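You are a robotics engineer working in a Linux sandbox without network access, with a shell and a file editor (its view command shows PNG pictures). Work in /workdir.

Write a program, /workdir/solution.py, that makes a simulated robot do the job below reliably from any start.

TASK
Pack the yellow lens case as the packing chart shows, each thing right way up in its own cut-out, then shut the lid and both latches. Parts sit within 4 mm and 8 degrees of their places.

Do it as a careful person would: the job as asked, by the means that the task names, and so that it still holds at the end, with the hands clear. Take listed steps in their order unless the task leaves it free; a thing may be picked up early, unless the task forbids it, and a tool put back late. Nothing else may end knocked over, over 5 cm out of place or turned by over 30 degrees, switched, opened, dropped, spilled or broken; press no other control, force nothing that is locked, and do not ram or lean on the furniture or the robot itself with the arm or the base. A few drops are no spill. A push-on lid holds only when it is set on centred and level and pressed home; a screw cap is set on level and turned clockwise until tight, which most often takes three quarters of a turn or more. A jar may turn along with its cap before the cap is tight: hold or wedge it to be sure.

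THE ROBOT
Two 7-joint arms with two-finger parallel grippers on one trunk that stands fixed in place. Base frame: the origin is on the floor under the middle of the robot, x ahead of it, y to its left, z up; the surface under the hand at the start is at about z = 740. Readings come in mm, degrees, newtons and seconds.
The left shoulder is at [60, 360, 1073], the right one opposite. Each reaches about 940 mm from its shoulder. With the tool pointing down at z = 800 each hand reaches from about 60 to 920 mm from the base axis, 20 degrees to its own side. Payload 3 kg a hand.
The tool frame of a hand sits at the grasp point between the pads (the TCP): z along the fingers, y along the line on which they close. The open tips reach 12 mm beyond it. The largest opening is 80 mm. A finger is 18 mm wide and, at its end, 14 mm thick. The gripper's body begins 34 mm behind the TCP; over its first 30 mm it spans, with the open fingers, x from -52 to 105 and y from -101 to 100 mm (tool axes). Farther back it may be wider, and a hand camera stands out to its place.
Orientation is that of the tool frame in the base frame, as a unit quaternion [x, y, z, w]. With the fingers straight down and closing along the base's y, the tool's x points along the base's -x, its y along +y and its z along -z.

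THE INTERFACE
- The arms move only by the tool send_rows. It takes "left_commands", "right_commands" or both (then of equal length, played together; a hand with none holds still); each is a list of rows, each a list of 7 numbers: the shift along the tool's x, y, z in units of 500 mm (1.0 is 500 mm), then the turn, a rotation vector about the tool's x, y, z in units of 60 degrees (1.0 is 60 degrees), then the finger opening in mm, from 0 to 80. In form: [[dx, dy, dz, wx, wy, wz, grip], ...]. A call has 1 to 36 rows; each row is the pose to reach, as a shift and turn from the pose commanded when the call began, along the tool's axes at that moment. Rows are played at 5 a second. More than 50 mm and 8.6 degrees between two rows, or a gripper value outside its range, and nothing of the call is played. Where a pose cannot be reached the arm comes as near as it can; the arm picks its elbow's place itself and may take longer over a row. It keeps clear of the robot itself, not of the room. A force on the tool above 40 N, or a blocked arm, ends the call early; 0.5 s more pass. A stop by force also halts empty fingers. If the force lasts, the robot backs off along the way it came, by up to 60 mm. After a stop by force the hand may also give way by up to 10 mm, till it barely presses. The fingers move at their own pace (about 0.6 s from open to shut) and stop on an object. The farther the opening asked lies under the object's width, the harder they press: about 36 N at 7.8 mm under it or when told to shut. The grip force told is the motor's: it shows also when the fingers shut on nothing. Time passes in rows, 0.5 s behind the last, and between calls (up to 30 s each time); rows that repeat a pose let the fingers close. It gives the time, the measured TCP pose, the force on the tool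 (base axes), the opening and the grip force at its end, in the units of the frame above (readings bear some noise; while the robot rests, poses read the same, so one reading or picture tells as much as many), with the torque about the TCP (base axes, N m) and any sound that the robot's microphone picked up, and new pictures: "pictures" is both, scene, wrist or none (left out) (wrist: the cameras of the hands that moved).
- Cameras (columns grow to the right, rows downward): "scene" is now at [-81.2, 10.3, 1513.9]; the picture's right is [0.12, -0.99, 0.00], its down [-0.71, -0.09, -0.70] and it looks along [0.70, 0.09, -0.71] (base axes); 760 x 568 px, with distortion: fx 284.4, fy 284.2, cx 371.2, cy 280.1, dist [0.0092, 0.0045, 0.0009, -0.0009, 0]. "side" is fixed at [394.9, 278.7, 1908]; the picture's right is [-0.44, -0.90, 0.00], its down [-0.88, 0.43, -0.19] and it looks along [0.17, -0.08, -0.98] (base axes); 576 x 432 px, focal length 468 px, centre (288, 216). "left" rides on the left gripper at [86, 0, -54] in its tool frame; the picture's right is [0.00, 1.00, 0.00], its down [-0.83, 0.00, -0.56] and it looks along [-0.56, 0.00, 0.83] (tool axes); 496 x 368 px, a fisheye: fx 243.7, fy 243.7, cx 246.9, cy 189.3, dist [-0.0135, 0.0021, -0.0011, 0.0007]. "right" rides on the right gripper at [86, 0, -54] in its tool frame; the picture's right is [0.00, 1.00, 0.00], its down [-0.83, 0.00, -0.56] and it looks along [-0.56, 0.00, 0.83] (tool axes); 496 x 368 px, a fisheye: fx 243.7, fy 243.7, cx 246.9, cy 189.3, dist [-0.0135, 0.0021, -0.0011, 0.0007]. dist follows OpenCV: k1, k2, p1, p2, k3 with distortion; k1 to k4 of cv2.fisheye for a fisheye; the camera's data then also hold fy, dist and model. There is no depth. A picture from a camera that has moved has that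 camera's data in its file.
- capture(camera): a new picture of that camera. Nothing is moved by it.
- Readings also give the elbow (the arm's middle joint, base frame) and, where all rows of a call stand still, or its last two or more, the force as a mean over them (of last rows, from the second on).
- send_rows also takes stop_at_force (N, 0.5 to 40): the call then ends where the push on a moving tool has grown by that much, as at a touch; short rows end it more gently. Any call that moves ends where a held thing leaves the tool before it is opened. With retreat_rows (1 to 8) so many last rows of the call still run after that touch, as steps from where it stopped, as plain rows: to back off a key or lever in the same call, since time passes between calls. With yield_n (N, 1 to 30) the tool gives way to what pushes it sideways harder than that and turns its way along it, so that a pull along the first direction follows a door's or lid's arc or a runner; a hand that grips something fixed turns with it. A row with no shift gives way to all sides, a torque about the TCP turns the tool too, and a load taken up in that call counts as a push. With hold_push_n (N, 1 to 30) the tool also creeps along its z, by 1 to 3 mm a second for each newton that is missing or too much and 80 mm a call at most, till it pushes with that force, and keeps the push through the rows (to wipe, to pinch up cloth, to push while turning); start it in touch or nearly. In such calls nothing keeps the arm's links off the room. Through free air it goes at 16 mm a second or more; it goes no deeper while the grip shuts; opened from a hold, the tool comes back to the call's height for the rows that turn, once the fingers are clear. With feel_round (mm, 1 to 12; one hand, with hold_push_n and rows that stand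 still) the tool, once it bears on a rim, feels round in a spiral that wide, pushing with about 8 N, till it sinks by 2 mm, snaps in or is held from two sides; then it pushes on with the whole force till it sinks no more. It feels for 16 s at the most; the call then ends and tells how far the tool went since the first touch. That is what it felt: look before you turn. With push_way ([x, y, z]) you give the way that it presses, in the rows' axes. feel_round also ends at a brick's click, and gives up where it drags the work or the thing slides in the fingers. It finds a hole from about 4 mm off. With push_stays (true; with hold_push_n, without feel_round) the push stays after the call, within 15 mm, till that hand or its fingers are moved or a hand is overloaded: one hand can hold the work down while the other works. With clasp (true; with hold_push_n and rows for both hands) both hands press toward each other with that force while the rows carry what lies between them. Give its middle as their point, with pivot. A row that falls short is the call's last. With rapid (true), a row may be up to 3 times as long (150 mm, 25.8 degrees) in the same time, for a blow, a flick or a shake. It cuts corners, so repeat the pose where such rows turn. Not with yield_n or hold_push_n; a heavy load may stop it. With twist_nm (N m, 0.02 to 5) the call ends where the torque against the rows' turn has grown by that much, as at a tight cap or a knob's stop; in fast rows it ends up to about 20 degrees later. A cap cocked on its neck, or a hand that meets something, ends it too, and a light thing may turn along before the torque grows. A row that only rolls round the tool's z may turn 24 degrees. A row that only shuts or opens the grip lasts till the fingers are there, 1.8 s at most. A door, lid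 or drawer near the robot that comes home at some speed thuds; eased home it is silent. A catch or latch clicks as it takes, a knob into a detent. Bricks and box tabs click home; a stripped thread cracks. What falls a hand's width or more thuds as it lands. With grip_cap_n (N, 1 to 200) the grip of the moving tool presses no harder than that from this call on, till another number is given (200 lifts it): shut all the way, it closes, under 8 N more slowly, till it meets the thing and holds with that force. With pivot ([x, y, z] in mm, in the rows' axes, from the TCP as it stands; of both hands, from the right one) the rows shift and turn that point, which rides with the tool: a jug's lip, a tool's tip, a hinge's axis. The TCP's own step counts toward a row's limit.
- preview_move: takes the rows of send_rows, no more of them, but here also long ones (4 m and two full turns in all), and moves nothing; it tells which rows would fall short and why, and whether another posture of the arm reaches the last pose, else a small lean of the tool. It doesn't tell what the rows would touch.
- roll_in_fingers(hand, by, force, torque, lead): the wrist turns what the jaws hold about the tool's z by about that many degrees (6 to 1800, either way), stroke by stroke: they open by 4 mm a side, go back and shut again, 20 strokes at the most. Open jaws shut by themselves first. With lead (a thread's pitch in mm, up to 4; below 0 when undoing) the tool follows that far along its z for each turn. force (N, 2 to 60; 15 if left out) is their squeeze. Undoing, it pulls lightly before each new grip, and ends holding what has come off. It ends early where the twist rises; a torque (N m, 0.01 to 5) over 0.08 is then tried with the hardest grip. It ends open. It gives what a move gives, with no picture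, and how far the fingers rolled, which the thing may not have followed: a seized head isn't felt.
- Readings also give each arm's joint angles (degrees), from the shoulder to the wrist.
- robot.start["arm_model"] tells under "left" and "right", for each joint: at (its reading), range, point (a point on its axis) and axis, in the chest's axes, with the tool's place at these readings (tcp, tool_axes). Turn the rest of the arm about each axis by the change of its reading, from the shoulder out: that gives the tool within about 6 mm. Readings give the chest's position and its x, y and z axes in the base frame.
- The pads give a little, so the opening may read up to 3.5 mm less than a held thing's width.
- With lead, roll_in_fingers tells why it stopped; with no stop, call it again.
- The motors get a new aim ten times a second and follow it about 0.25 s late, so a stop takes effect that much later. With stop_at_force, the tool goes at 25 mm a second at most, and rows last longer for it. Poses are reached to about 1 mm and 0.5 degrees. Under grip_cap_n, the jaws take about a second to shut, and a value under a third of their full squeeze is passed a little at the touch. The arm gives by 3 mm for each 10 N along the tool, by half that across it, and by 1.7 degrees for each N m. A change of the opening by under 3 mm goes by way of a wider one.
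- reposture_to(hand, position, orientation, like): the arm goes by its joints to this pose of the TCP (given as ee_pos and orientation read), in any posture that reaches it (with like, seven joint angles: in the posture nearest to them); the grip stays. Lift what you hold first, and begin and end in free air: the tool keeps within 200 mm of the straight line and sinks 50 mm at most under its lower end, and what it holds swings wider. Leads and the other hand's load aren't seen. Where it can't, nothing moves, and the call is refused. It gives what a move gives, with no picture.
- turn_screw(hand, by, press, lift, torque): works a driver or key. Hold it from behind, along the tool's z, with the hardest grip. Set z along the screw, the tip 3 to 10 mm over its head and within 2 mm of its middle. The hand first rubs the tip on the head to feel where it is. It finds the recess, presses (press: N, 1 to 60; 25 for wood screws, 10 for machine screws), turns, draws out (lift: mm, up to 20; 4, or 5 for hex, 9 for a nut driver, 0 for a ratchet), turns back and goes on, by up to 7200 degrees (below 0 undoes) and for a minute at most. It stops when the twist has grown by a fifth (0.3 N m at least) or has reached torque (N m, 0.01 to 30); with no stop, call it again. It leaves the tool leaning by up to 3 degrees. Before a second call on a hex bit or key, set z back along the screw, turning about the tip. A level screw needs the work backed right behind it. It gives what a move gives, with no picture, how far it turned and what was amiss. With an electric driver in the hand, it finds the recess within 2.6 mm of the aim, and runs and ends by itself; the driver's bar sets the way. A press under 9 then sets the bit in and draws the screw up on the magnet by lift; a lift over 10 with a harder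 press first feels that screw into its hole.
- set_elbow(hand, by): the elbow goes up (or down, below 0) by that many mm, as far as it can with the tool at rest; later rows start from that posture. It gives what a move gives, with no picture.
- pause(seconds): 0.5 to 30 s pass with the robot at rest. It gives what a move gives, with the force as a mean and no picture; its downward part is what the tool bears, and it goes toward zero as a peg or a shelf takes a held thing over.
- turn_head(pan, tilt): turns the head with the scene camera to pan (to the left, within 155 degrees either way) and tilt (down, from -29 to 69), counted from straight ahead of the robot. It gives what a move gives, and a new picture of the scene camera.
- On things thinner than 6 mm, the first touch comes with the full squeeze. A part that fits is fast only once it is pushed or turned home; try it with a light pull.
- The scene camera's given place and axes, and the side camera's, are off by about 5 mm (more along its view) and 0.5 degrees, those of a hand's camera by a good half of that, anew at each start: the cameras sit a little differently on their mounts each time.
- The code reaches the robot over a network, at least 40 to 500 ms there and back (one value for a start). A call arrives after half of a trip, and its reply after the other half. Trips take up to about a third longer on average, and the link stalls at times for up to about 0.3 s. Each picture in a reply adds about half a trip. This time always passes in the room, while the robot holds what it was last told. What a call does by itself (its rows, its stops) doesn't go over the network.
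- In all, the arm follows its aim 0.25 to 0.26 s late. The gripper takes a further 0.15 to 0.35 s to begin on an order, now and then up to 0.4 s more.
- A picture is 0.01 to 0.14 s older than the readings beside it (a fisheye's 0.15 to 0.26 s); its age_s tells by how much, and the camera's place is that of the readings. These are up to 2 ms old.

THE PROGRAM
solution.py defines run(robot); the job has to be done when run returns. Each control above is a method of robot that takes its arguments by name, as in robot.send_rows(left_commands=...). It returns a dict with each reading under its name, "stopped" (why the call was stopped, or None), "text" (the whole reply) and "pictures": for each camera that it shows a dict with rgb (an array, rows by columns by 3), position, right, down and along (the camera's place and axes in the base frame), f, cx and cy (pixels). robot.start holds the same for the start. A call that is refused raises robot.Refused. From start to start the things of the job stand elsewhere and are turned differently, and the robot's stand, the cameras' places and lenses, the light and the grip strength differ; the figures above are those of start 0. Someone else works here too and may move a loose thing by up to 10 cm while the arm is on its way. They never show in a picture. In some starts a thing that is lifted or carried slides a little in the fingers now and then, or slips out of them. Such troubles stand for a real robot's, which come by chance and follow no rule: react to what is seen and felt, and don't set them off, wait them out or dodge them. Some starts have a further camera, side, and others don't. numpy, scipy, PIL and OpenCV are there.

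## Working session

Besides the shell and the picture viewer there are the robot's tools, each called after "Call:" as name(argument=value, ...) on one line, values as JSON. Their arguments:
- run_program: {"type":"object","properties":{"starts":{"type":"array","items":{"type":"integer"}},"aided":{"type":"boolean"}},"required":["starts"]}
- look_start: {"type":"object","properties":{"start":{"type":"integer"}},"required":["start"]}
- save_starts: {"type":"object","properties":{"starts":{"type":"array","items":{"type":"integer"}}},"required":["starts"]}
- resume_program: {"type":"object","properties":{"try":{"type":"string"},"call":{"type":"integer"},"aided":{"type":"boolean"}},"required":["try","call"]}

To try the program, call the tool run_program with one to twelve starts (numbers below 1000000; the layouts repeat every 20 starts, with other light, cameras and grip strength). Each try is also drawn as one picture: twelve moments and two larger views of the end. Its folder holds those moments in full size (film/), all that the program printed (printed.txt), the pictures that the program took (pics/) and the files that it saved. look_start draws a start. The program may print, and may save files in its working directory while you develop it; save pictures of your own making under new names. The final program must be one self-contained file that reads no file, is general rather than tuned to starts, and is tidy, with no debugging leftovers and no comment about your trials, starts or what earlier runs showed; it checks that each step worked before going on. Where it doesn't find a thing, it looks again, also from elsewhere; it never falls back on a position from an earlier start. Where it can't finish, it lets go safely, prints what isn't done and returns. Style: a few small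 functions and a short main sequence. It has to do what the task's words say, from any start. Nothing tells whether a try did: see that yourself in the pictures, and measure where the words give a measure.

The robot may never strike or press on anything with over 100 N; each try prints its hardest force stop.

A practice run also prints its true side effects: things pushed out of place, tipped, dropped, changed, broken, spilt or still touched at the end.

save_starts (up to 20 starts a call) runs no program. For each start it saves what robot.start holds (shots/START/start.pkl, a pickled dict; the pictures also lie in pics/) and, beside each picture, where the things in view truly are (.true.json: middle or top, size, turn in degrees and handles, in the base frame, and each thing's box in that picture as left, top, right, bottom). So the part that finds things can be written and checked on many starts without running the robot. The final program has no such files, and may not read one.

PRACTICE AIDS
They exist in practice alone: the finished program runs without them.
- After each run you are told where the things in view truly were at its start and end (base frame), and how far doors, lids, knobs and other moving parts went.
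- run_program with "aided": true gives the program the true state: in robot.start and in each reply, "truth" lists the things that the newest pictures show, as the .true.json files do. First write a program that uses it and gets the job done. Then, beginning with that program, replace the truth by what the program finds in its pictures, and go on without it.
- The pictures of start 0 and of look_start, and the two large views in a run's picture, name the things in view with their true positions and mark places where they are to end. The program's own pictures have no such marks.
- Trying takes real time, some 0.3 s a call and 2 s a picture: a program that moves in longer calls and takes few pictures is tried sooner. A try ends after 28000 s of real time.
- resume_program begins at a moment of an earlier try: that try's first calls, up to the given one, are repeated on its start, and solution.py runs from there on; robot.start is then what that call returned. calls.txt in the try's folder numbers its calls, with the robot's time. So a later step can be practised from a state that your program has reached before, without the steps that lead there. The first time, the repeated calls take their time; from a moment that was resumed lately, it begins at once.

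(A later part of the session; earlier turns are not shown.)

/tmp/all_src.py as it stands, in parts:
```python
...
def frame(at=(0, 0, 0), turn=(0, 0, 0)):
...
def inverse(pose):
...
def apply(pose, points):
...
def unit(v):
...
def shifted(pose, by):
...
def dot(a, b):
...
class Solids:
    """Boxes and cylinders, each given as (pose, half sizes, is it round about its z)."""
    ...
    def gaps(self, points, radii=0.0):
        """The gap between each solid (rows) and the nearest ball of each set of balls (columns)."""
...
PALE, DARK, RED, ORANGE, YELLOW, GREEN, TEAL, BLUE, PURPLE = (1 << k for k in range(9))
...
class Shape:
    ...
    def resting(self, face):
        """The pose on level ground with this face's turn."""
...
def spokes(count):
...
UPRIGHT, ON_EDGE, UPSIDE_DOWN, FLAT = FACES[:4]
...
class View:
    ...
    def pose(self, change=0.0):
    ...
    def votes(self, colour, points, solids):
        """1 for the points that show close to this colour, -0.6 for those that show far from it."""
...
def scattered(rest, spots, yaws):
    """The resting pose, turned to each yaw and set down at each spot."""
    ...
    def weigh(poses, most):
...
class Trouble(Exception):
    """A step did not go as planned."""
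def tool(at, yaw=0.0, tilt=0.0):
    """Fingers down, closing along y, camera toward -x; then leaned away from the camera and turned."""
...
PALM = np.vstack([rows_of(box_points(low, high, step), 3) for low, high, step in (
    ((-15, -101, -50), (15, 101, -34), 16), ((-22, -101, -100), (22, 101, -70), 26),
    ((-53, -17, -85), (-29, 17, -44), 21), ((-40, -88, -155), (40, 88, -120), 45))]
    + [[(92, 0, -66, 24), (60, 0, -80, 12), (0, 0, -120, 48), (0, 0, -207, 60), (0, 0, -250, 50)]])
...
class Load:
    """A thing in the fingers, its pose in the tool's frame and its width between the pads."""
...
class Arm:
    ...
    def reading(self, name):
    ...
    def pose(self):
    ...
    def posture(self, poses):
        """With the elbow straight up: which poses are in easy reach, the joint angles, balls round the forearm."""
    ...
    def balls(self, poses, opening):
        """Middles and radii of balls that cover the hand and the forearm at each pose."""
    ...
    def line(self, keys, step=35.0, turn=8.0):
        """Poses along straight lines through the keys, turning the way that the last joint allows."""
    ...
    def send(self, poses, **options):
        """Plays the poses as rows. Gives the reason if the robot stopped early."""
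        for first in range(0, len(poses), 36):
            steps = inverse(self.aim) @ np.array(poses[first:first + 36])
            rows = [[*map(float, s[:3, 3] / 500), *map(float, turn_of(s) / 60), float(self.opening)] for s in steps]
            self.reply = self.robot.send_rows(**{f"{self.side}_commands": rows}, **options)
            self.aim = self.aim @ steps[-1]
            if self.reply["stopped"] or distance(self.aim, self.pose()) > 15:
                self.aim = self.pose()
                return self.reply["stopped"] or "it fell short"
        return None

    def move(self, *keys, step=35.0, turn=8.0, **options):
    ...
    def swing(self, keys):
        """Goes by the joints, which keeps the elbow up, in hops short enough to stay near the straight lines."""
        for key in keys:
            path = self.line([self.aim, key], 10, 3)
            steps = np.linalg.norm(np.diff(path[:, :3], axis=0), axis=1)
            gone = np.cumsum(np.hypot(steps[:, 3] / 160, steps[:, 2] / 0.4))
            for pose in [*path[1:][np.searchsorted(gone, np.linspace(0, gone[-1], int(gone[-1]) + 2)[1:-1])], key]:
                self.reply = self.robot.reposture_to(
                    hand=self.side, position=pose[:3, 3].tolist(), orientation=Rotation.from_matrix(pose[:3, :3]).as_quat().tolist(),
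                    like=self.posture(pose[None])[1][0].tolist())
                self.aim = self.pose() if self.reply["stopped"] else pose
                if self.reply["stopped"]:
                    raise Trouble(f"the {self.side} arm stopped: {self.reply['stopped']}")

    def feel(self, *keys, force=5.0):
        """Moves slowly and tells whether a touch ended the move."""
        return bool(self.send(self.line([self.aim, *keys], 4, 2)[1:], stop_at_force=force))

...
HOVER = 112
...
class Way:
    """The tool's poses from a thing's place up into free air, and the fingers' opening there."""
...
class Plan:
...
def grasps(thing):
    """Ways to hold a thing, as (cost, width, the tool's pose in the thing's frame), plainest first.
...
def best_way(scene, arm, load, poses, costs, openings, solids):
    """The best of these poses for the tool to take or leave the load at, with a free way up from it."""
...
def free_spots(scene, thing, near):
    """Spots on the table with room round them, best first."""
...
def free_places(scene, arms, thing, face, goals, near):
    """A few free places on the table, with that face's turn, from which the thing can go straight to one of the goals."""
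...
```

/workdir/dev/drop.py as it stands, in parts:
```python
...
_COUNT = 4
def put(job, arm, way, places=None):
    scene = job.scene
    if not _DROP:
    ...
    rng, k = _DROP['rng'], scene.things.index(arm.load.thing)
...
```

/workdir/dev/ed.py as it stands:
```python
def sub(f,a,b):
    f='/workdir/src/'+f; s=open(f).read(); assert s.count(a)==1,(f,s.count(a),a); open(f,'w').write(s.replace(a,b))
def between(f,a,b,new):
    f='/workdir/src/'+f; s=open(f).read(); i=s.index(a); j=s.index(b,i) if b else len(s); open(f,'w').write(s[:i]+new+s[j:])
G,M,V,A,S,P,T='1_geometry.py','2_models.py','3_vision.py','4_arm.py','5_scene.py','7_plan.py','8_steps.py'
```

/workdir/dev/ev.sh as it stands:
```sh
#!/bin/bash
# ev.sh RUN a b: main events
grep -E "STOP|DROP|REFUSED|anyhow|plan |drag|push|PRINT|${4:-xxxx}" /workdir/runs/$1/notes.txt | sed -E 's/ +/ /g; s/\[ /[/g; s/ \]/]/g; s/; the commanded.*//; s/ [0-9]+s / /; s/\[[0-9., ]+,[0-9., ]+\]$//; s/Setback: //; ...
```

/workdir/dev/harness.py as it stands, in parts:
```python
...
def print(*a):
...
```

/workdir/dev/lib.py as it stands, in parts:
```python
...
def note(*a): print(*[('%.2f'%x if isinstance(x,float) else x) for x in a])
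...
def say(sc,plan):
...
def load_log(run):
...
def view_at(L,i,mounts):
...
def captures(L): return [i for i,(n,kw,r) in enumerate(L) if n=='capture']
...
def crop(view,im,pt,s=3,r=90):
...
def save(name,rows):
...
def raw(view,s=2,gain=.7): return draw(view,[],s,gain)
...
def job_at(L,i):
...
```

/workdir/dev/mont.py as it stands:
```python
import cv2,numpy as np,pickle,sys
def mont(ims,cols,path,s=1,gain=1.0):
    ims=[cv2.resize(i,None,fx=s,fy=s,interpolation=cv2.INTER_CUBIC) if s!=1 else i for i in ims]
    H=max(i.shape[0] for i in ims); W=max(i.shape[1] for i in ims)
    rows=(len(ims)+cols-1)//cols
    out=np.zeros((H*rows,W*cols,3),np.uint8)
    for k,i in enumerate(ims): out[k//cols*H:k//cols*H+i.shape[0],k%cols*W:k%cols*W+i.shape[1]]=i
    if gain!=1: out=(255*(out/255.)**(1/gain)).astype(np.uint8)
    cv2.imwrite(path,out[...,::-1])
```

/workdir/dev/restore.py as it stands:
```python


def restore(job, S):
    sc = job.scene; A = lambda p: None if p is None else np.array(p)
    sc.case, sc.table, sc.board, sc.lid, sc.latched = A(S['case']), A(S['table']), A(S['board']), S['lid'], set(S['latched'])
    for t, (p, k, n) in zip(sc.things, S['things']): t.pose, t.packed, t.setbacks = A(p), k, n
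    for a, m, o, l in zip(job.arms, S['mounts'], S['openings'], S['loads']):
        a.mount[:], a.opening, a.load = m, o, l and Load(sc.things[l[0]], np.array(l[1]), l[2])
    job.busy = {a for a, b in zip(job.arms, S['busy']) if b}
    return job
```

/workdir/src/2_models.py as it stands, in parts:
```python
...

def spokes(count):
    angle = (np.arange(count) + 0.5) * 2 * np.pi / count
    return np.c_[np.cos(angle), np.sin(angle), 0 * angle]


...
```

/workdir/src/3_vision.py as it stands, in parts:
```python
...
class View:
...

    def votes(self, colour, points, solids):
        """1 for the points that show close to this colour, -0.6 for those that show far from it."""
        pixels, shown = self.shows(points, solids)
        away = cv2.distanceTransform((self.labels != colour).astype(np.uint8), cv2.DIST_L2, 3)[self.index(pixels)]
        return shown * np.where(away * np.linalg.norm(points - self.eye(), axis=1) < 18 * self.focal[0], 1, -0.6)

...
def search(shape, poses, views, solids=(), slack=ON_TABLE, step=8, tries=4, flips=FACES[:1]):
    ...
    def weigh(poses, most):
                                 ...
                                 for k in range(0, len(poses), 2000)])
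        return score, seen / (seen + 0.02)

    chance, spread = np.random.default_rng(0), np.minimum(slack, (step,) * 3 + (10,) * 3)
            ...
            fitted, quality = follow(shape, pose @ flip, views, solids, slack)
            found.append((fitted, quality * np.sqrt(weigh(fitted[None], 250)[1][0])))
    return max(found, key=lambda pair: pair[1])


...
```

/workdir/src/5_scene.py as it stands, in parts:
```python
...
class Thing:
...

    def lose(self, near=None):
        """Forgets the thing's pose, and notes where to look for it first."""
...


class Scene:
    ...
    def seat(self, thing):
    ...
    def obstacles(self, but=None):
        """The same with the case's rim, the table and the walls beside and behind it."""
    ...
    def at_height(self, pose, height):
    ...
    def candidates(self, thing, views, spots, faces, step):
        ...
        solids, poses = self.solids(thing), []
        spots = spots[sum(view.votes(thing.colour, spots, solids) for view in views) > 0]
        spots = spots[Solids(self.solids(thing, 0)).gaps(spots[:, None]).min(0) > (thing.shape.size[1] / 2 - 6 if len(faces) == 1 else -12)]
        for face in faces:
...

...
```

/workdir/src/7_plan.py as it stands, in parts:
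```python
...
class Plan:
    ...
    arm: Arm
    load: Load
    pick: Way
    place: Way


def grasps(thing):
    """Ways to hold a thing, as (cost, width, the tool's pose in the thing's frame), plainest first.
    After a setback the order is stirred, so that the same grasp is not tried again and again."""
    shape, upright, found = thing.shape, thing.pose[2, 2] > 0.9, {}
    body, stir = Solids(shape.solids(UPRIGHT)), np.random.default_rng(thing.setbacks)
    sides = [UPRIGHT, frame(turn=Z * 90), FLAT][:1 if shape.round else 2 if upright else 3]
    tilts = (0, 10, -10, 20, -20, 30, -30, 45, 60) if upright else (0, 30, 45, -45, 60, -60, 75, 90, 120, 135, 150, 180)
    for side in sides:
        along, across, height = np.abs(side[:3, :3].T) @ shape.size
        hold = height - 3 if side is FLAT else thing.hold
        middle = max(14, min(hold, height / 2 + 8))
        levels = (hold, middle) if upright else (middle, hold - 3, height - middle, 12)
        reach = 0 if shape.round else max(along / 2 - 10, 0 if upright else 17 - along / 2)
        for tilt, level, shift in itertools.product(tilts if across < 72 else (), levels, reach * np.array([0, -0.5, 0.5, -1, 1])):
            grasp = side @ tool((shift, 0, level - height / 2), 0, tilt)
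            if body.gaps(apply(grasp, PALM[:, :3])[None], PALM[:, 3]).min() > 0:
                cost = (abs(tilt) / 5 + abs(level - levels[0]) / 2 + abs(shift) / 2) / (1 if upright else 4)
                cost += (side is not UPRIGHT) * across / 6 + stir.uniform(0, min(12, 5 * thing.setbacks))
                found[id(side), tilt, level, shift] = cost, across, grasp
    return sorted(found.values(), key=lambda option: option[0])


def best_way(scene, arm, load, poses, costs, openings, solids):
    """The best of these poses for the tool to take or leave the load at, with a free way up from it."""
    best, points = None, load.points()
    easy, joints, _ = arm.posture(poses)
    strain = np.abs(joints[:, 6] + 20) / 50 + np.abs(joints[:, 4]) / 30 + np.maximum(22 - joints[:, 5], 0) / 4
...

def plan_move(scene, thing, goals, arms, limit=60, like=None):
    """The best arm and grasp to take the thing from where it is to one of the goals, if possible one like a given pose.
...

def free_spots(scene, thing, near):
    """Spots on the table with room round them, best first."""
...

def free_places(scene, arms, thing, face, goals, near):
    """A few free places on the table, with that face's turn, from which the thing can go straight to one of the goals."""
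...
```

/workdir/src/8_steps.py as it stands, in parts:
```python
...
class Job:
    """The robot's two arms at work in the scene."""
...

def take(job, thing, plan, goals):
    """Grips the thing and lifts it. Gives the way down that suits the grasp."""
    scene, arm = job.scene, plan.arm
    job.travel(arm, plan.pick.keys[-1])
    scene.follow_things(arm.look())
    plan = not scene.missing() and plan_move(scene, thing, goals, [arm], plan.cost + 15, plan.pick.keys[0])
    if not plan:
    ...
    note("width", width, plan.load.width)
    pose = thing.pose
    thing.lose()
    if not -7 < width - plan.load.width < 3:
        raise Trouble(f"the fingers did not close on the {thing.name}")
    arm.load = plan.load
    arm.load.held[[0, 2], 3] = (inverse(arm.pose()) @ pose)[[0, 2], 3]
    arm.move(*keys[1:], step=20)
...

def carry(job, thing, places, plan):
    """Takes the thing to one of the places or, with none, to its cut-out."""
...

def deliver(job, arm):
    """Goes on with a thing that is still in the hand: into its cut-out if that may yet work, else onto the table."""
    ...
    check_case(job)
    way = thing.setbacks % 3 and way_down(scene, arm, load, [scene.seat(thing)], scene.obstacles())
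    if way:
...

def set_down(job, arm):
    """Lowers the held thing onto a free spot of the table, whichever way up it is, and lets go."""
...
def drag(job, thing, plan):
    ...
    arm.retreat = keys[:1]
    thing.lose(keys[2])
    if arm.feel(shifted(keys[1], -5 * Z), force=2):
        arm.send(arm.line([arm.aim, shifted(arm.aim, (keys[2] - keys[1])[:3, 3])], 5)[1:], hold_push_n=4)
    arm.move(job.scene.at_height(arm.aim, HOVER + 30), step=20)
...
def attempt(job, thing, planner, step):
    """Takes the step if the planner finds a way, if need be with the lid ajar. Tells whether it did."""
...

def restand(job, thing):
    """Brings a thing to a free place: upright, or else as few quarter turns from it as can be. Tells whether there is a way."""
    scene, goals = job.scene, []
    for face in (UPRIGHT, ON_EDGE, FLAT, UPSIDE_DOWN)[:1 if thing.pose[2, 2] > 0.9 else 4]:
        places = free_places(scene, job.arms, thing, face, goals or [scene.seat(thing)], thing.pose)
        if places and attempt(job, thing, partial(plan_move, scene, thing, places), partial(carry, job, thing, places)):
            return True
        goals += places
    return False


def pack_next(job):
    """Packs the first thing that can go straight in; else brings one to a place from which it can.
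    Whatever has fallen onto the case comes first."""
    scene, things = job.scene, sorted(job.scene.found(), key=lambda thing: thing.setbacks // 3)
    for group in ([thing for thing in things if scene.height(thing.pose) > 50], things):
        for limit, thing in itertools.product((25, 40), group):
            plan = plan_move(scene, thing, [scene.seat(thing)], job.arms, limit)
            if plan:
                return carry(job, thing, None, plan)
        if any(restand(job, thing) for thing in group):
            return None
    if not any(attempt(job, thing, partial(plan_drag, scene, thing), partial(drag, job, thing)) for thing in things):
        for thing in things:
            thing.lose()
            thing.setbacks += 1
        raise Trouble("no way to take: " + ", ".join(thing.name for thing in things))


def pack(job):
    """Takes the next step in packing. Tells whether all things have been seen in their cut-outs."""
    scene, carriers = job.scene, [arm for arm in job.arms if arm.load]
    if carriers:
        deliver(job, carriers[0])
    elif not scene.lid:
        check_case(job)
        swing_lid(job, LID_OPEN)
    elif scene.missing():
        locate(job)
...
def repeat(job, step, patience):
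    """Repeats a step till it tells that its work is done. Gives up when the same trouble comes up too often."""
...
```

```bash
cd /workdir; cat > dev/cmp.py <<'EOF'
"""cmp.py PREFIX: anyhow results against the truth"""
import sys,glob,re,pickle,numpy as np
np.set_printoptions(precision=0,suppress=True)
for d in sorted(glob.glob('/workdir/runs/'+sys.argv[1]+'*')):
    L=pickle.load(open(d+'/log.pkl','rb')); out=[]; n=0
    for l in open(d+'/notes.txt'):
        m=re.match(r'#(\d+) \d+s anyhow ([a-z ]+) ([\d.]+) \[(.*?)\]',l)
        if not m: continue
        i,name,q,p=int(m[1]),m[2],float(m[3]),np.array(m[4].split(),float); n+=1
        c=np.array(L[i][2]['state']['case'])[:3,3]; T=[]
        for j in range(i,max(0,i-25),-1):
            T+=[t for t in L[j][2].get('truth') or [] if name in t['name']]
        if not T: out.append(f'#{i} {name} {q} {p} no truth'); continue
        e=min((np.array(t['centre'])-c-p for t in T),key=np.linalg.norm)
        if np.linalg.norm(e)>float(sys.argv[2]) or q<.5: out.append(f'#{i} {name[:6]} {q} {p} off {e}')
    print(d[-11:],n,'; '.join(out)[:900]); del L
EOF
python3 dev/cmp.py 017 4; python3 - <<'EOF'
import pickle
L=pickle.load(open('/workdir/runs/017_start61/log.pkl','rb'))
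print([t for j in range(70,90) for t in L[j][2].get('truth') or [] if 'blower' in t['name']][0])
EOF
```

```text
017_start60 84 #208 portra 0.77 [-66. 125.  37.] off [ 67. -31. 122.]; #216 portra 0.51 [-66. 115.  40.] off [120. -71.  45.]; #709 fishey 0.65 [ 59. -53.  81.] off [-9.  3. -6.]; #763 fishey 0.64 [ 59. -53.  82.] off [-9.  3. -7.]; #817 fishey 0.64 [ 60. -52.  81.] off [-8.  3. -6.]; #872 fishey 0.63 [ 59. -52.  81.] off [-8.  2. -6.]; #926 fishey 0.64 [ 60. -52.  81.] off [-8.  2. -7.]; #980 fishey 0.61 [ 60. -51.  80.] off [-9.  2. -6.]; #1034 fishey 0.59 [ 60. -51.  82.] off [-8.  1. -8.]; #1088 fishey 0.6 [ 47. -48.  76.] off [ 4. -0. -2.]; #1182 fishey 0.59 [ 47. -47.  75.] off [ 4. -0. -1.]; #1384 fishey 0.55 [ 44. -48.  77.] off [ 7.  1. -2.]; #1485 fishey 0.57 [ 46. -48.  76.] off [ 4.  1. -1.]; #1537 fishey 0.57 [ 44. -47.  78.] off [ 6. -0. -3.]; #1686 fishey 0.59 [ 45. -47.  76.] off [ 5. -0. -1.]; #1736 fishey 0.59 [ 46. -47.  76.] off [ 5. -0. -1.]; #1890 fishey 0.57 [ 47. -47.  76.] off 
017_start61 11 
017_start62 34 
017_start63 16 
017_start64 22 
017_start66 31 #125 fishey 0.25 [-68.  11.  38.] off [-65. 181.  98.]; #141 fishey 0.42 [-67.  11.  29.] off [ 370.   -5. -746.]; #154 fishey 0.26 [-49.   8.  54.] off [ 352.   -3. -771.]; #171 fishey 0.52 [-68.  27.  28.] off [ 370.  -21. -745.]; #183 fishey 0.17 [-57.  -8.  68.] off [ 360.   13. -785.]; #202 fishey 0.68 [-66.  12.  27.] off [ 369.   -6. -744.]; #214 fishey 0.23 [-48.   8.  59.] off [ 351.   -2. -776.]; #401 batter 0.64 [ 66. -87.  65.] off [-4.  3.  7.]; #680 fishey 0.29 [ 27. -55.  50.] off [ 276.   61. -767.]; #697 fishey 0.2 [ 53. -40.  64.] off [ 250.   45. -781.]; #715 fishey 0.22 [ 55. -39.  64.] off [ 248.   45. -781.]; #732 fishey 0.22 [ 49. -36.  65.] off [ 254.   42. -782.];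 #763 fishey 0.26 [ 29. -55.  47.] off [ 274.   61. -764.]; #779 fishey 0.27 [ 51. -53.  60.] off [ 252.   58. -777.]; #797 fishey 0.24 [ 61. -38.  52.] off [ 242.   44. -769.]; #814 fishey 0.24 [ 60. -5
017_start67 20 
017_start70 28 #429 flash  0.58 [-164.  -32.   17.] off [6. 7. 0.]
{'name': 'air blower', 'centre': [481.0, -260.0, 760.0], 'size': [42.0, 42.0, 86.0], 'yaw': 143.0, 'tilt': 93, 'foot_top_z': [730.0, 789.0]}
```

```bash
cd /workdir; cat > /tmp/t31.py <<'EOF'
exec(open('/workdir/dev/lib.py').read())
L=load_log('017_start60')
job=job_at(L,168); m={a.side:a.mount for a in job.arms}; sc=job.scene; th=sc.things[1]
print((th.pose-sc.case)[:3,3],th.pose[:3,2])
sol=sc.obstacles(th)
for cost,width,grasp in grasps(th)[:60:3]:
    poses=th.pose@th.shape.spins@grasp; poses=poses[(np.abs(poses[:,2,1])<.6)&(poses[:,2,2]<-.3)]
    if not len(poses): continue
    out=[]
    for arm in job.arms:
        e=arm.posture(poses)[0]; g=sol.gaps(*arm.balls(poses,55)); k=np.argmax(g.min(0)-100*~e)
        w=best_way(sc,arm,Load(th,inverse(grasp),width),poses,np.zeros(len(poses)),[67,55],sol)
        out.append((len(poses),int(e.sum()),round(g.min(0)[k],1),int(g[:,k].argmin()),w and round(w.cost)))
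    print(round(cost,1),grasp[:3,3],grasp[:3,2],out)
rows=[]
c=[i for i in captures(L) if 188<i<=208]; job=job_at(L,209); sc=job.scene
vs=[view_at(L,i,m) for i in c]; print(c)
spot=sc.case[:3,3]+(50,10,80)
save('/tmp/a.png',[[crop(v,raw(v,2),spot,2,130) for v in vs[:4]],[crop(v,raw(v,2),spot,2,130) for v in vs[4:]]])
EOF
python3 /tmp/t31.py
```

```text
[ 49.57 -49.6   75.93] [ 0.83 -0.36  0.43]
1.4 [ 0.  0. 18.] [ 0.  0. -1.] [(12, 0, np.float64(-41.0), 2, None), (12, 0, np.float64(-41.0), 2, None)]
3.8 [ 0.  0. 18.] [ 0.71  0.   -0.71] [(6, 0, np.float64(-22.8), 2, None), (6, 2, np.float64(-22.8), 2, None)]
5.3 [0. 0. 8.] [ 0.71  0.   -0.71] [(6, 0, np.float64(-19.1), 2, None), (6, 2, np.float64(-19.1), 2, None)]
7.2 [0. 0. 8.] [-0.87  0.   -0.5 ] [(6, 4, np.float64(-35.1), 2, None), (6, 3, np.float64(-36.3), 2, None)]
7.9 [0. 0. 8.] [-0.97  0.   -0.26] [(6, 3, np.float64(-30.5), 2, None), (6, 4, np.float64(-30.5), 2, None)]
8.7 [0. 0. 8.] [-1.  0. -0.] [(6, 3, np.float64(-7.6), 0, None), (6, 3, np.float64(-7.6), 0, None)]
9.8 [  0.   0. -13.] [-0.87  0.    0.5 ] [(6, 0, np.float64(-12.4), 0, None), (6, 3, np.float64(-12.4), 0, None)]
11.7 [  0.   0. -13.] [-0.71  0.    0.71] [(2, 0, np.float64(-28.9), 0, None), (2, 1, np.float64(-30.1), 0, None)]
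12.1 [ 0.  0. -8.] [-0.87  0.    0.5 ] [(6, 0, np.float64(-10.3), 0, None), (6, 3, np.float64(-10.3), 0, None)]
[194, 196, 198, 200, 202, 205, 208]
```

View /tmp/a.png

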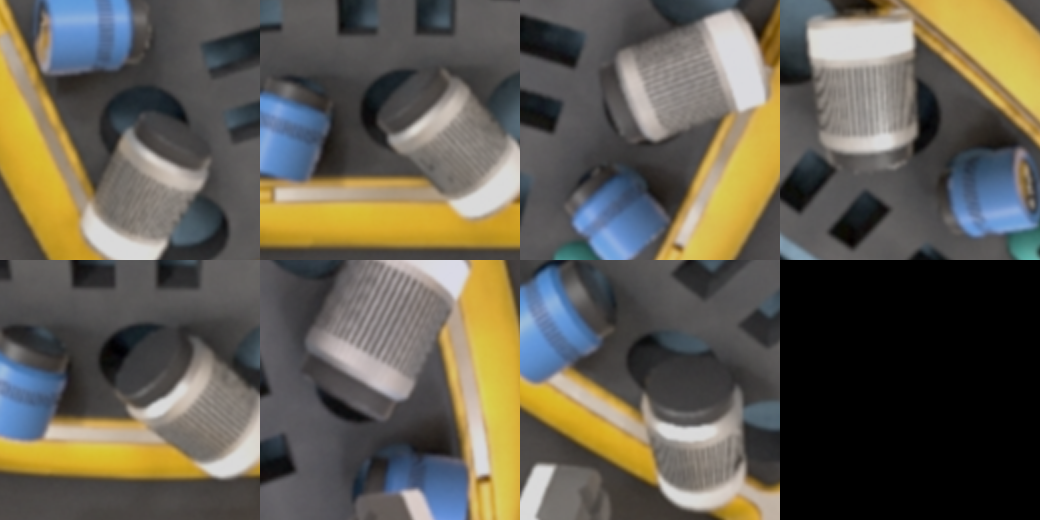

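```bash
cd /workdir; python3 dev/calls.py 017_start63 675 684 q; grep REFUSED runs/017_start63/notes.txt | head -2; python3 dev/calls.py 017_start61 196 202 q;  grep REFUSED runs/017_start61/notes.txt | head -1; for s in 62 64 70; do n=$(grep -m1 "no free way" runs/017_start$s/notes.txt | cut -d' ' -f1 | tr -d '#'); echo $s $n; python3 dev/calls.py 017_start$s $((n-2)) $((n+1)) q; dev/ev.sh 017_start$s $((n-25)) $n | tail -3; done; dev/ev.sh 017_start67 380 600 | head -12; grep -h "fell short" runs/017_start6[07]/notes.txt
```

```text
675 repo l  [-54. 167. 253.] y12 t-8 F [-1.  0.  0.] w0 q [ 13. -21.   1. 155.  -5.  39.  31.] 
676 repo l  [-36.  45. 216.] y18 t-12 F [ 1. -1. -1.] w0 q [ 30.  -6.  -1. 147. -17.  32.  61.] 
677 repo l  [-19. -76. 178.] y24 t-16 F [-0.  0. -0.] w0 q [ 40.  11.   0. 131. -27.  34.  86.] 
678 repo l  [   0. -198.  142.] y30 t-20 F [0. 0. 0.] w0 q [ 48.  30.   0. 108. -30.  43. 101.] 
679 repo l  [ 115. -197.  142.] y30 t-20 F [-1.  0.  0.] w0 q [ 42.  42.  -0.  87. -26.  48.  89.] 
680 send l  [ 115. -197.  142.] y30 t-20 F [0. 1. 0.] w0 q [ 42.  42.  -0.  87. -26.  48.  89.] 
681 send l {'stop_at_force': 2} [ 116. -198.   55.] y30 t-20 F [-0.  0. -0.] w0 q [ 43.  51.  -2.  84. -27.  42.  92.] stopped in row 24 (left hand): the force
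682 send l {'hold_push_n': 4} [ 103. -283.   38.] y30 t-20 F [1. 0. 0.] w0 q [ 48.  64.  -1.  62. -24.  52.  93.] 
683 send l  [ 103. -283.  143.] y30 t-20 F [-0.  0.  0.] w0 q [ 48.  53.  -0.  66. -23.  58.  90.] 
684 send l  [ 103. -284.  142.] y30 t-20 F [ 0.  0. -1.] w12 q [ 48.  53.  -0.  66. -23.  58.  90.] 
#683 1506s REFUSED reposture_to {'hand': 'left', 'position': [615.8, -185.1999999999998, 970.1582539242754], 'orientation': [-0.2539375390471469, 0.9517658943814323, 0.04598868817389274, 0.16595917906230853], 'like': [48.582486672578405, 47.439082597800585, 0.0, 63.85814605326806, -21.32950106613885, 66.3013725436181, 86.70517147884618]} it found no way there; nothing moved
#684 1508s REFUSED reposture_to {'hand': 'left', 'position': [615.8000000000001, -185.1999999999997, 970.1582539242754], 'orientation': [-0.2539375390471469, 0.9517658943814323, 0.04598868817389273, 0.16595917906230853], 'like': [48.5824866725784, 47.439082597800585, 0.0, 63.85814605326806, -21.32950106613886, 66.30137254361809, 86.70517147884618]} it found no way there; nothing moved
196 repo l  [179. 246. 160.] y70 t15 F [0. 0. 1.] w80 q [12. 39. -2. 87. 19. 58. 70.] 
197 capture
198 repo l  [203. 212. 160.] y-0 t15 F [0. 0. 0.] w80 q [14. 57.  1. 53.  3. 84. 14.] 
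199 capture
200 repo l  [203. 212. 250.] y0 t15 F [1. 0. 0.] w80 q [14. 56.  1. 43.  3. 96. 15.] 
201 repo l  [ 79. 287. 279.] y-0 t10 F [-0. -0. -0.] w80 q [ 12.  16.   0. 103.   2.  70.  11.] 
202 repo l  [-36. 356. 305.] y-0 t5 F [0. 1. 0.] w80 q [  9.  -9.  -2. 132.   0.  62.   7.] 
#200 466s REFUSED reposture_to {'hand': 'left', 'position': [765.4474797560933, 159.49971873312302, 1080.0188778381107], 'orientation': [0.0, 0.9914448613738104, 0.0, -0.1305261922200516], 'like': [14.634752337740963, 57.28544936720211, 0.0, 26.7, 4.003343967101614, 110.5028609403195, 15.560658145963373]} it found no way there; nothing moved
62 993
991 capture
992 repo l  [ 87. 495. 148.] y-140 t0 F [ 0.  0. -0.] w80 q [ -10.   15.    1.  128.   -0.   36. -148.] 
993 capture
994 send r  [ -93. -420.  330.] y-0 t0 F [ 0. -1. -0.] w12 q [-16. -30.  -1. 149.  -1.  62. -17.] 
#993 anyhow lens brush 0.86 [86 494.8 8.] [-0.5 0.9 0.] 
#993 drag lens brush [-9 -49. 0.]
#993 PRINT no free way for the left arm.
64 738
736 capture
737 repo l  [ 58. 497. 148.] y-140 t-0 F [-1. -0. -0.] w80 q [ -12.   12.    2.  134.   -0.   34. -149.] 
738 capture
739 repo l  [-19. 458. 241.] y-68 t-0 F [ 0. -0.  0.] w80 q [ -5. -12.  -1. 146.   0.  45. -75.] 
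#738 PRINT no free way for the left arm.
#738 drag lens brush [-9 -49. 0.]
#738 PRINT no free way for the left arm.
70 826
824 capture
825 repo l  [ -1. 490. 148.] y-140 t-0 F [-0. -0.  0.] w80 q [ -22.   29.    2.  106.   -1.   45. -160.] 
826 capture
827 repo l  [-125.  454.  241.] y-68 t0 F [0. 0. 1.] w80 q [-19.   1.  -3. 132.   0.  47. -90.] 
#826 PRINT no free way for the left arm.
#826 drag lens brush [49. 9 0.]
#826 PRINT no free way for the left arm.
#382 anyhow lens brush 0.86 [-186 -1.6 8.] [0.7 0.7 -0.] 
#382 plan card holder c6 right w14 pick[y44 t0 o36 n2 c3] place[y90 t0 o20 n2 c3] False
#402 plan filter wallet c4 left w18 pick[y4 t0 o40 n2 c2] place[y-89 t0 o24 n2 c2] False
#424 plan battery c5 left w20 pick[y-106 t0 o42 n2 c3] place[y0 t0 o26 n2 c3] False
#444 plan battery c5 right w20 pick[y-21 t0 o42 n2 c1] place[y0 t0 o26 n2 c3] False
#466 plan flash unit c3 right w34 pick[y16 t0 o56 n2 c1] place[y90 t0 o40 n2 c2] False
#485 plan air blower c18 right w42 pick[y-68 t0 o64 n2 c11] place[y14 t44 o48 n2 c1] True
#506 plan air blower c16 right w42 pick[y59 t-9 o64 n2 c2] place[y45 t-9 o48 n2 c10] False
#525 drag lens brush [41 27.8 0.]
#557 anyhow lens brush 0.84 [-150 21.4 8.] [0.7 0.7 -0.] 
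#566 anyhow lens brush 0.80 [-150 21.5 8.] [-0.7 -0.7 0.] 
#566 PRINT no way to take: lens brush.
#2102 4974s PRINT Setback: the right arm stopped: it fell short.
#221 468s PRINT Setback: the left arm stopped: it fell short.
```

```bash
cd /workdir; python3 dev/calls.py 017_start67 217 223 q; cat > /tmp/e5.py <<'EOF'
exec(open('/workdir/dev/ed.py').read())
# vision
sub(V,'''    def votes(self, colour, points, solids):
        """1 for the points that show close to this colour, -0.6 for those that show far from it."""''','''    def votes(self, colour, within, points, solids):
        """1 for the points that show within so many mm of this colour, -0.6 for those that show farther from it."""''')
sub(V,'< 18 * self.focal[0]','< within * self.focal[0]')
sub(V,'''        return score, seen / (seen + 0.02)
''','''        sunk = Solids(solids).gaps(poses[:, None, :3, 3]).min(0) < -14 if solids else False
        return np.where(sunk, 0, score), seen / (seen + 0.02)
''')
sub(V,'found.append((fitted, quality * np.sqrt(weigh(fitted[None], 250)[1][0])))','''(score,), (seen,) = weigh(fitted[None], 250)
            found.append((fitted, quality * np.sqrt(seen) * (score > 0)))''')
sub(S,'''        spots = spots[sum(view.votes(thing.colour, spots, solids) for view in views) > 0]
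''','''        for colour, within in ((thing.colour, 18), (PALE, 36))[:2 if thing.colour == DARK else 1]:
            spots = spots[sum(view.votes(colour, within, spots, solids) for view in views) > 0]
''')
# planning
between(P,'def grasps','def best_way','''def grasps(thing):
    """Ways to hold a thing, as (cost, width, the tool's pose in the thing's frame), plainest first.
    After a setback the order is stirred, so that the same grasp is not tried again and again."""
    shape, upright, found = thing.shape, thing.is_upright(), {}
    body, stir = Solids(shape.solids(UPRIGHT)), np.random.default_rng(thing.setbacks)
    sides = [UPRIGHT] + [frame(turn=Z * 90)] * (not shape.round) + [FLAT] * (not upright)
    for side in sides:
        along, across, height = np.abs(side[:3, :3].T) @ shape.size
        tilts = (0, 10, -10, 20, -20, 30, -30, 45, 60) if upright else (0, 30, 45, -45, 60, -60, 75, 90, 120, 135, 150, 180)
        hold = height - 3 if side is FLAT else thing.hold
        middle = max(14, min(hold, height / 2 + 8))
        levels = (hold, middle) if upright else (middle, hold - 3, height - middle, 12)
        if shape.round and side is FLAT:
            tilts, levels = (0,), (height / 2, middle)
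        reach = 0 if shape.round else max(along / 2 - 10, 0 if upright else 17 - along / 2)
        for tilt, level, shift, back in itertools.product(
                tilts if across < 77 else (), levels, reach * np.array([0, -0.5, 0.5, -1, 1]), (0,) if upright else (0, 6)):
            grasp = side @ tool((shift, 0, level - height / 2), 0, tilt) @ frame(-back * Z)
            if body.gaps(apply(grasp, PALM[:, :3])[None], PALM[:, 3]).min() > 0:
                cost = (abs(tilt) / 5 + abs(level - levels[0]) / 2 + abs(shift) / 2) / (1 if upright else 4) + back / 2
                cost += (side is not UPRIGHT) * across / 6 + stir.uniform(0, min(12, 5 * thing.setbacks))
                found[id(side), tilt, level, shift, back] = cost, across, grasp
    return sorted(found.values(), key=lambda option: option[0])


''')
between(P,'def plan_move','def free_spots','''def reach_across(scene, arm, pose):
    """A cost for reaching to the other arm's side of the table."""
    across = max(0, -arm.sign * (pose - scene.table)[1, 3])
    return across / 15 if across < 250 else np.inf


def approaches(thing, grasp, width):
    """The tool's poses for a grasp, and their costs. Where room is short, the hand may come in a little askew,
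    or turned, so that the fingers bring a fallen thing into line."""
    poses = thing.pose @ thing.shape.spins @ grasp
    poses = poses[(np.abs(poses[:, 2, 1]) < 0.6) & (poses[:, 2, 2] < -0.3)]
    costs = 6 * (1 + poses[:, 2, 2]) + 30 * np.abs(poses[:, 2, 1])
    poses, costs = np.vstack([poses @ frame(turn=X * askew) for askew in (0, 8, -8)]), np.r_[costs, costs + 10, costs + 10]
    if not thing.is_upright() and width < 62:
        turned = np.vstack([frame(turn=Z * yaw) @ poses for yaw in (0, 20, -20)])
        turned[:, :, 3] = np.tile(poses[:, :, 3], (3, 1))
        poses, costs = turned, np.r_[costs, costs + 12, costs + 12]
    return poses, costs


def plan_move(scene, thing, places, arms, limit=60, like=None):
    """The best arm and grasp to take the thing to one of the places or, with none, to its cut-out.
    If it can, it keeps to a pose like the given one."""
    best, solids, body = None, scene.obstacles(thing), Solids(thing.shape.solids(thing.pose))
    for cost, width, grasp in grasps(thing):
        if cost >= limit:
            break
        poses, costs = approaches(thing, grasp, width)
        costs += 0 if like is None else 3 * (np.abs(poses - like)[:, :3, :3].max((1, 2)) > 0.12)
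        load = Load(thing, inverse(grasp), width)
        for arm in arms if len(poses) else ():
            base = cost + reach_across(scene, arm, thing.pose)
            pick = best_way(scene, arm, load, poses, costs, [min(80, width + 22), min(80, width + 10)], solids, limit - base, body)
            place = pick and way_down(scene, arm, load, places, solids, limit - base - pick.cost)
            if place:
                limit = base + pick.cost + place.cost
                best = Plan(limit, arm, load, pick, place, places)
    return best


''')
between(P,'def best_way','def reach_across','''def best_way(scene, arm, load, poses, costs, openings, solids, limit, body=None):
    """The best of these poses for the tool to take or leave the load at, with a free way up from it.
    The open fingers have to pass round the body, if one is given."""
    best, points = None, load.points()
    easy, joints, _ = arm.posture(poses)
    costs = costs + np.abs(joints[:, 6] + 20) / 50 + np.abs(joints[:, 4]) / 30 + np.maximum(22 - joints[:, 5], 0) / 4
    poses, costs = poses[easy & (costs < limit)], costs[easy & (costs < limit)]
    for extra, opening in enumerate(openings if len(poses) else ()):
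        balls = arm.balls(poses, opening)
        gaps = solids.gaps(*balls).min(0)
        free = (gaps > 0.5) & (body is None or body.gaps(*balls).min(0) > -0.5)
        totals = costs + 3 * extra + 8 / (1 + np.maximum(gaps, 0) / 2)
        for cost, k, slide in sorted((totals[k] + abs(slide) / 8, k, slide) for k in np.flatnonzero(free) for slide in (0, 45, -45))[:30]:
            if cost >= limit:
                break
            keys = [poses[k], shifted(poses[k], 3 * Z + slide * np.cross(poses[k, :3, 1], Z))][:2 if slide else 1]
            keys.append(shifted(keys[-1], Z * (scene.case[2, 3] + HOVER - apply(keys[-1], points)[:, 2].min())))
            path = arm.line(keys, 12)
            load_gaps = np.maximum(solids.gaps(apply(path, points)), -5)
            if (arm.posture(path)[0].all() and solids.gaps(*arm.balls(path, opening)).min() > 0.5
                    and (load_gaps > np.minimum(load_gaps[:, :1] - 0.5, 2)).all()):
                best, limit = Way(cost, keys, opening), cost
    return best


def way_down(scene, arm, load, places, solids, limit=60):
    """Where to let go of the load: at one of the places or, with none, in its cut-out as deep as the fingers allow."""
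    poses = (np.array(places or [scene.seat(load.thing)])[:, None] @ load.thing.shape.spins @ inverse(load.held)).reshape(-1, 4, 4)
    poses = poses[poses[:, 2, 2] < 0.1]
    drops = np.repeat((0,) if places else (0, 4, 9, 13), len(poses))
    poses = np.resize(poses, (len(drops), 4, 4))
    poses[:, 2, 3] += drops
    return best_way(scene, arm, load, poses, drops / 2, [min(80, load.width + 6)], solids, limit) if len(poses) else None


''')
sub(P,'''    pick: Way
    place: Way
''','''    pick: Way
    place: Way
    places: list
''')
sub(S,'''    def lose(self, near=None):''','''    def is_upright(self):
        return self.pose[2, 2] > 0.9

    def lose(self, near=None):''')
between(P,'def free_places',None,'''def free_places(scene, arms, thing, face, onward, near):
    """A few free places on the table, with that face's turn, from which the thing can go straight to one of the
    onward places or, with none, to its cut-out."""
    yaws = range(0, 360 if face is not UPRIGHT else 1 if thing.shape.round else 180, 45)
    places, stood = [], thing.pose
    for spot in free_spots(scene, thing, near)[:12]:
        for pose in scattered(thing.shape.resting(face), [spot], yaws):
            thing.pose = pose
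            places += [pose] if plan_move(scene, thing, onward, arms, 25 if face is UPRIGHT else 40) else []
        if len(places) >= 6:
            break
    thing.pose = stood
    return places


def plan_drag(scene, thing, arms, limit=60):
    """An arm and the tool's poses for a stroke that draws a hemmed-in thing by its top into the open.
    A round thing that lies slides along its axis, but rolls across it for a short way only."""
    solids, points = scene.obstacles(thing), apply(thing.pose, thing.shape.surface)
    top, axis = points[points[:, 2] > points[:, 2].max() - 2].mean(0), unit((thing.pose[:3, 2] + 1e-3) * (1, 1, 0))
    strokes = np.vstack([spokes(16, 0) * length for length in (30, 60, 100, 150, 220)]) @ np.array([axis, np.cross(Z, axis), Z])
    rolls = (strokes - dot(strokes, axis) * axis) * (thing.shape.round and abs(thing.pose[2, 2]) < 0.7)
    ends, lengths = thing.pose[:3, 3] + strokes - rolls / 2, np.linalg.norm(strokes, axis=1)
    room = Solids(scene.solids(thing)).gaps(ends[:, None] + np.array([0 * Z, 30 * Z, 60 * Z])).min(0)
    x, y, _ = apply(inverse(scene.table), ends).T
    merits = np.minimum(room, 120) - lengths / 8 - (-140 - x).clip(0) - (np.abs(y) - 400).clip(0)
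    merits += np.random.default_rng(thing.setbacks).uniform(0, 3 * thing.setbacks, len(merits))
    for k in [k for k in np.argsort(-merits) if np.linalg.norm(rolls[k]) < 31 and x[k] > -180][:30]:
        gaps = solids.gaps(points + np.linspace(0, 1, 15)[:, None, None] * (ends[k] - thing.pose[:3, 3])).clip(-5)
        tilts = [tilt for tilt in (0, -20, 20, -40, 40) if abs(tilt) < limit and (gaps > np.minimum(gaps[:, :1] - 1, 3)).all()]
        for tilt, arm, yaw in itertools.product(tilts, arms, range(0, 360, 15)):
            start = tool(top - rolls[k] / 4, yaw, tilt) @ frame(-12 * Z)
            keys = [scene.at_height(start, HOVER + 40), start, shifted(start, strokes[k])]
            keys.append(scene.at_height(keys[-1], HOVER + 40))
            if (reach_across(scene, arm, keys[2]) < 20 and arm.posture(np.array(keys))[0].all()
                    and solids.gaps(*arm.balls(arm.line(keys, 15), 0)).min() > 1):
                return arm, keys
    return None


def route(scene, arm, goal, solids):
    """Key poses of a free way to the goal: straight, over the top, round the front or away from the wall."""
    def via(pose, height, front, side):
        raised, (x, y, _) = scene.at_height(pose, max(height, scene.height(pose))), (pose - scene.case)[:3, 3]
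        return raised, shifted(raised, (min(0, front - x), np.clip(y, -side, side) - y, 0))

    def fault(keys):
        path = arm.line(keys, 25)
        gaps = solids.gaps(*arm.balls(path, arm.reading("grip_width")))
        if arm.load:
            gaps = np.minimum(gaps, solids.gaps(apply(path, arm.load.points())))
        ends, least = gaps[:, [0, -1]].min(1) - 2, gaps.min(1)
        easy, joints, _ = arm.posture(path)
        return ((np.minimum(ends, 23) - least).clip(0).max() + 10 * (np.minimum(ends, 2) - least).clip(0).max()
                + (~easy).sum() / 2 + 5 * (joints[:, 3] < 32).sum())

    ways = [[arm.aim, *via(arm.aim, *bounds), *via(goal, *bounds)[::-1], goal]
            for bounds in itertools.product((0, 230, 340), (1e3, 0, -110), (1e3, 330))]
    ways = [[key for key, last in zip(keys, [None] + keys) if last is None or not np.allclose(key, last)] for keys in ways]
    keys = min(ways, key=lambda keys: 30 * fault(keys) + len(arm.line(keys, 25, 90)) + 3 * len(keys)) if fault(ways[0]) else ways[0]
    if fault(keys) > 20:
        raise Trouble(f"no free way for the {arm.side} arm")
    return keys[1:] or [goal]


''')
sub(M,'''def spokes(count):
    angle = (np.arange(count) + 0.5) * 2 * np.pi / count''','''def spokes(count, phase=0.5):
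    angle = (np.arange(count) + phase) * 2 * np.pi / count''')
EOF
python3 /tmp/e5.py
```

```text
217 send l  [ 46.  18. 135.] y-30 t-10 F [ 1.  0. -2.] w49 q [28. 41.  0. 90. -0. 38. -2.] 
218 send l {'stop_at_force': 4} [46. 18. 99.] y-30 t-10 F [ 1.  0. -2.] w49 q [28. 45.  0. 90. -0. 35. -2.] stopped in row 11 (left hand): the force
219 send l {'hold_push_n': 6} [48. 18. 86.] y-25 t-10 F [-4.  1.  8.] w49 q [28. 47. -0. 89.  0. 35.  3.] 
220 send l  [47. 18. 86.] y-25 t-10 F [ 0. -0. -0.] w56 q [28. 46. -0. 89.  0. 35.  3.] 
221 send l  [ 48.  20. 177.] y-25 t-10 F [-0. -1. -0.] w56 q [28. 38. -0. 89. -0. 43.  3.] 
222 send l  [ 46.  18. 182.] y-30 t-10 F [ 1. -0. -0.] w56 q [27. 37.  1. 90. -0. 43. -2.] 
223 repo l  [  1.  18. 182.] y-30 t-10 F [ 0.  0. -0.] w56 q [ 29.  30.   1. 101.  -1.  39.   0.] 
```

```bash
cd /workdir; cat > /tmp/e6.py <<'EOF'
exec(open('/workdir/dev/ed.py').read())
sub(A,'''            self.aim = self.aim @ steps[-1]
''','''            self.aim = self.pose() if "hold_push_n" in options else self.aim @ steps[-1]
''')
between(A,'                self.reply = self.robot.reposture_to(','    def feel','''                self.hop(pose)

    def hop(self, pose):
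        try:
            self.reply = self.robot.reposture_to(
                hand=self.side, position=pose[:3, 3].tolist(), orientation=Rotation.from_matrix(pose[:3, :3]).as_quat().tolist(),
                like=self.posture(pose[None])[1][0].tolist())
        except self.robot.Refused:
            return self.move(pose)
        self.aim = self.pose() if self.reply["stopped"] else pose
        if self.reply["stopped"]:
            raise Trouble(f"the {self.side} arm stopped: {self.reply['stopped']}")

''')
sub(T,'''def take(job, thing, plan, goals):
    """Grips the thing and lifts it. Gives the way down that suits the grasp."""
    scene, arm = job.scene, plan.arm
''','''def take(job, plan):
    """Grips the thing and lifts it. Gives the way down that suits the grasp."""
    scene, arm, thing = job.scene, plan.arm, plan.load.thing
''')
sub(T,'plan_move(scene, thing, goals, [arm], plan.cost + 15','plan_move(scene, thing, plan.places, [arm], plan.cost + 15')
sub(T,'''    pose = thing.pose
    thing.lose()
''','''    aimed = thing.pose @ grasp
    thing.lose()
''')
sub(T,'(inverse(arm.pose()) @ pose)[[0, 2], 3]','(inverse(arm.pose()) @ aimed @ arm.load.held)[[0, 2], 3]')
sub(T,'def put(job, arm, way, places=None):','def put(job, arm, way, places):')
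between(T,'def carry','def deliver','''def carry(job, plan):
    note("plan", plan.load.thing.name, plan, len(plan.places), plan.places[0][2, 2] if plan.places else "")
    try:
        put(job, plan.arm, take(job, plan), plan.places)
    except Trouble:
        plan.load.thing.setbacks += 1
        raise


''')
between(T,'    way = thing.setbacks % 3','def set_down','''    way = thing.setbacks % 3 and way_down(scene, arm, load, [], scene.obstacles())
    places = [] if way else free_places(scene, job.arms, thing, UPRIGHT, [], arm.aim)
    way = way or places and way_down(scene, arm, load, places, scene.obstacles())
    if way:
        put(job, arm, way, places)
    else:
        set_down(job, arm)


''')
sub(T,'''    thing.lose(keys[2])
''','''    thing.lose(keys[2])
    thing.setbacks += 1
''')
between(T,'def restand','def pack(job)','''def restand(job, thing):
    """Brings a thing to a free place: upright, or else as few quarter turns from it as can be. Tells whether there is a way."""
    scene, stages = job.scene, []
    for face in (UPRIGHT, ON_EDGE, FLAT, UPSIDE_DOWN)[:1 if thing.is_upright() else 2 if thing.shape.round else 4]:
        stages.append(free_places(scene, job.arms, thing, face, sum(stages, []), thing.pose))

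    def planner(arms, limit=60):
        plans = (plan_move(scene, thing, places, arms, limit) for places in stages if places)
        return next(filter(None, plans), None)

    return attempt(job, thing, planner, partial(carry, job))


def free_by_drag(job, thing):
    return thing.setbacks < 12 and attempt(job, thing, partial(plan_drag, job.scene, thing), partial(drag, job, thing))


def pack_next(job):
    """Packs the first thing that can go straight in; else brings one to a place from which it can.
    Whatever has fallen comes first, above all what lies on the case."""
    scene, things = job.scene, sorted(job.scene.found(), key=lambda thing: thing.setbacks // 3)
    on_case = [thing for thing in things if scene.height(thing.pose) > 50]
    fallen = [thing for thing in things if not thing.is_upright() and thing.setbacks < 3]
    for group in (on_case, fallen, things):
        for limit, thing in itertools.product((25, 40), group):
            plan = plan_move(scene, thing, [], job.arms, limit)
            if plan:
                return carry(job, plan)
        if any(restand(job, thing) for thing in group) or group is not fallen and any(free_by_drag(job, thing) for thing in group):
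            return None
        for thing in group:
            thing.setbacks += 3
    for thing in things:
        thing.lose()
    raise Trouble("no way to take: " + ", ".join(thing.name for thing in things))


''')
EOF
python3 /tmp/e6.py; sed -i 's/def put(job, arm, way, places=None)/def put(job, arm, way, places)/' dev/drop.py
cat > /tmp/t32.py <<'EOF'
exec(open('/workdir/dev/lib.py').read())
def carry(job,plan): print('   CARRY',say(job.scene,plan),'c%.0f'%plan.cost,'to',len(plan.places) and (plan.places[0][2,:3].round(),(plan.places[0]-job.scene.case)[:2,3]),'lid',job.scene.lid)
def drag(job,th,plan): print('   DRAG',plan[0].side,(plan[1][2]-plan[1][1])[:3,3],'lid',job.scene.lid)
def pinch(*a):0
def lead(*a):0
def let_go(*a):0
def check_case(*a):0
def back_off(*a):0
Job.park=lambda *a:0
def test(run,i,k,L=None):
    L=L or load_log(run); job=job_at(L,i); sc=job.scene; th=sc.things[k]
    if th.pose is None: print('none'); return
    print(run,i,th.name,(th.pose-sc.case)[:3,3],th.pose[:3,2]); th.setbacks=0
    t=time.time(); p=plan_move(sc,th,[],job.arms,40)
    if p: carry(job,p)
    elif not restand(job,th): print('   %.0fs no restand'%(time.time()-t)); free_by_drag(job,th)
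    print('   %.0fs'%(time.time()-t))
if __name__=='__main__':
  for a in sys.argv[1:]:
    r,i,k=a.split(','); test('017_start'+r,int(i),int(k))
EOF
(python3 /tmp/t32.py 60,168,1 60,264,3 62,298,4 63,104,0 > /tmp/o1 2>&1 &  python3 /tmp/t32.py 70,445,9 70,270,4 67,383,4 63,471,0 64,600,4 > /tmp/o2 2>&1; wait); cat /tmp/o1 /tmp/o2
```

```text
017_start60 168 fisheye lens [ 49.57 -49.6   75.93] [ 0.83 -0.36  0.43]
   CARRY left w45 pick[y0 t4 o67 n2 c30] place[y0 t29 o51 n2 c1 z28] c43 to (array([-1.,  0.,  0.]), array([ 20.27, 279.98])) lid 100
   7s
017_start60 264 wide lens [ -59.92 -178.6    28.01] [-0.83  0.56 -0.  ]
   CARRY right w60 pick[y76 t0 o80 n2 c14] place[y45 t14 o66 n2 c1 z36] c26 to (array([-1.,  0.,  0.]), array([  59.73, -280.06])) lid 100
   6s
017_start62 298 lens brush [-147.62  257.48    8.  ] [ 0.5  -0.87 -0.  ]
   CARRY left w22 pick[y-150 t-30 o44 n2 c8] place[y0 t59 o28 n2 c2 z51] c26 to (array([-1.,  0.,  0.]), array([-20.64, 279.95])) lid 100
   63s
017_start63 104 air blower [  86.11 -163.66   21.  ] [ 0.93  0.37 -0.  ]
   18s no restand
   DRAG left [-139.28  -55.69    0.  ] lid 100
   18s
017_start70 445 flash unit [-156.67  -24.82   17.  ] [ 0.09  1.   -0.  ]
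   CARRY right w74 pick[y-5 t0 o80 n2 c5] place[y44 t0 o80 n2 c1 z28] c21 to (array([0., 1., 0.]), array([ -57.88, -278.76])) lid 100
   37s
017_start70 270 lens brush [ 23.42 278.76   7.99] [0.54 0.84 0.  ]
   CARRY left w22 pick[y-32 t0 o44 n2 c4] place[y0 t90 o28 n2 c2 z67] c13 to (array([-1.,  0.,  0.]), array([-20.09, 281.39])) lid 100
   55s
017_start67 383 lens brush [-186.36   -1.59    8.  ] [-0.69 -0.72  0.  ]
   CARRY left w22 pick[y136 t0 o44 n2 c17] place[y-90 t0 o28 n2 c3 z20] c26 to (array([0., 1., 0.]), array([ 19.82, 240.01])) lid 100
   124s
017_start63 471 air blower [  85.81 -163.82   21.  ] [ 0.93  0.37 -0.  ]
   10s no restand
   DRAG right [-204.64  -80.76    0.  ] lid 100
   11s
none
```

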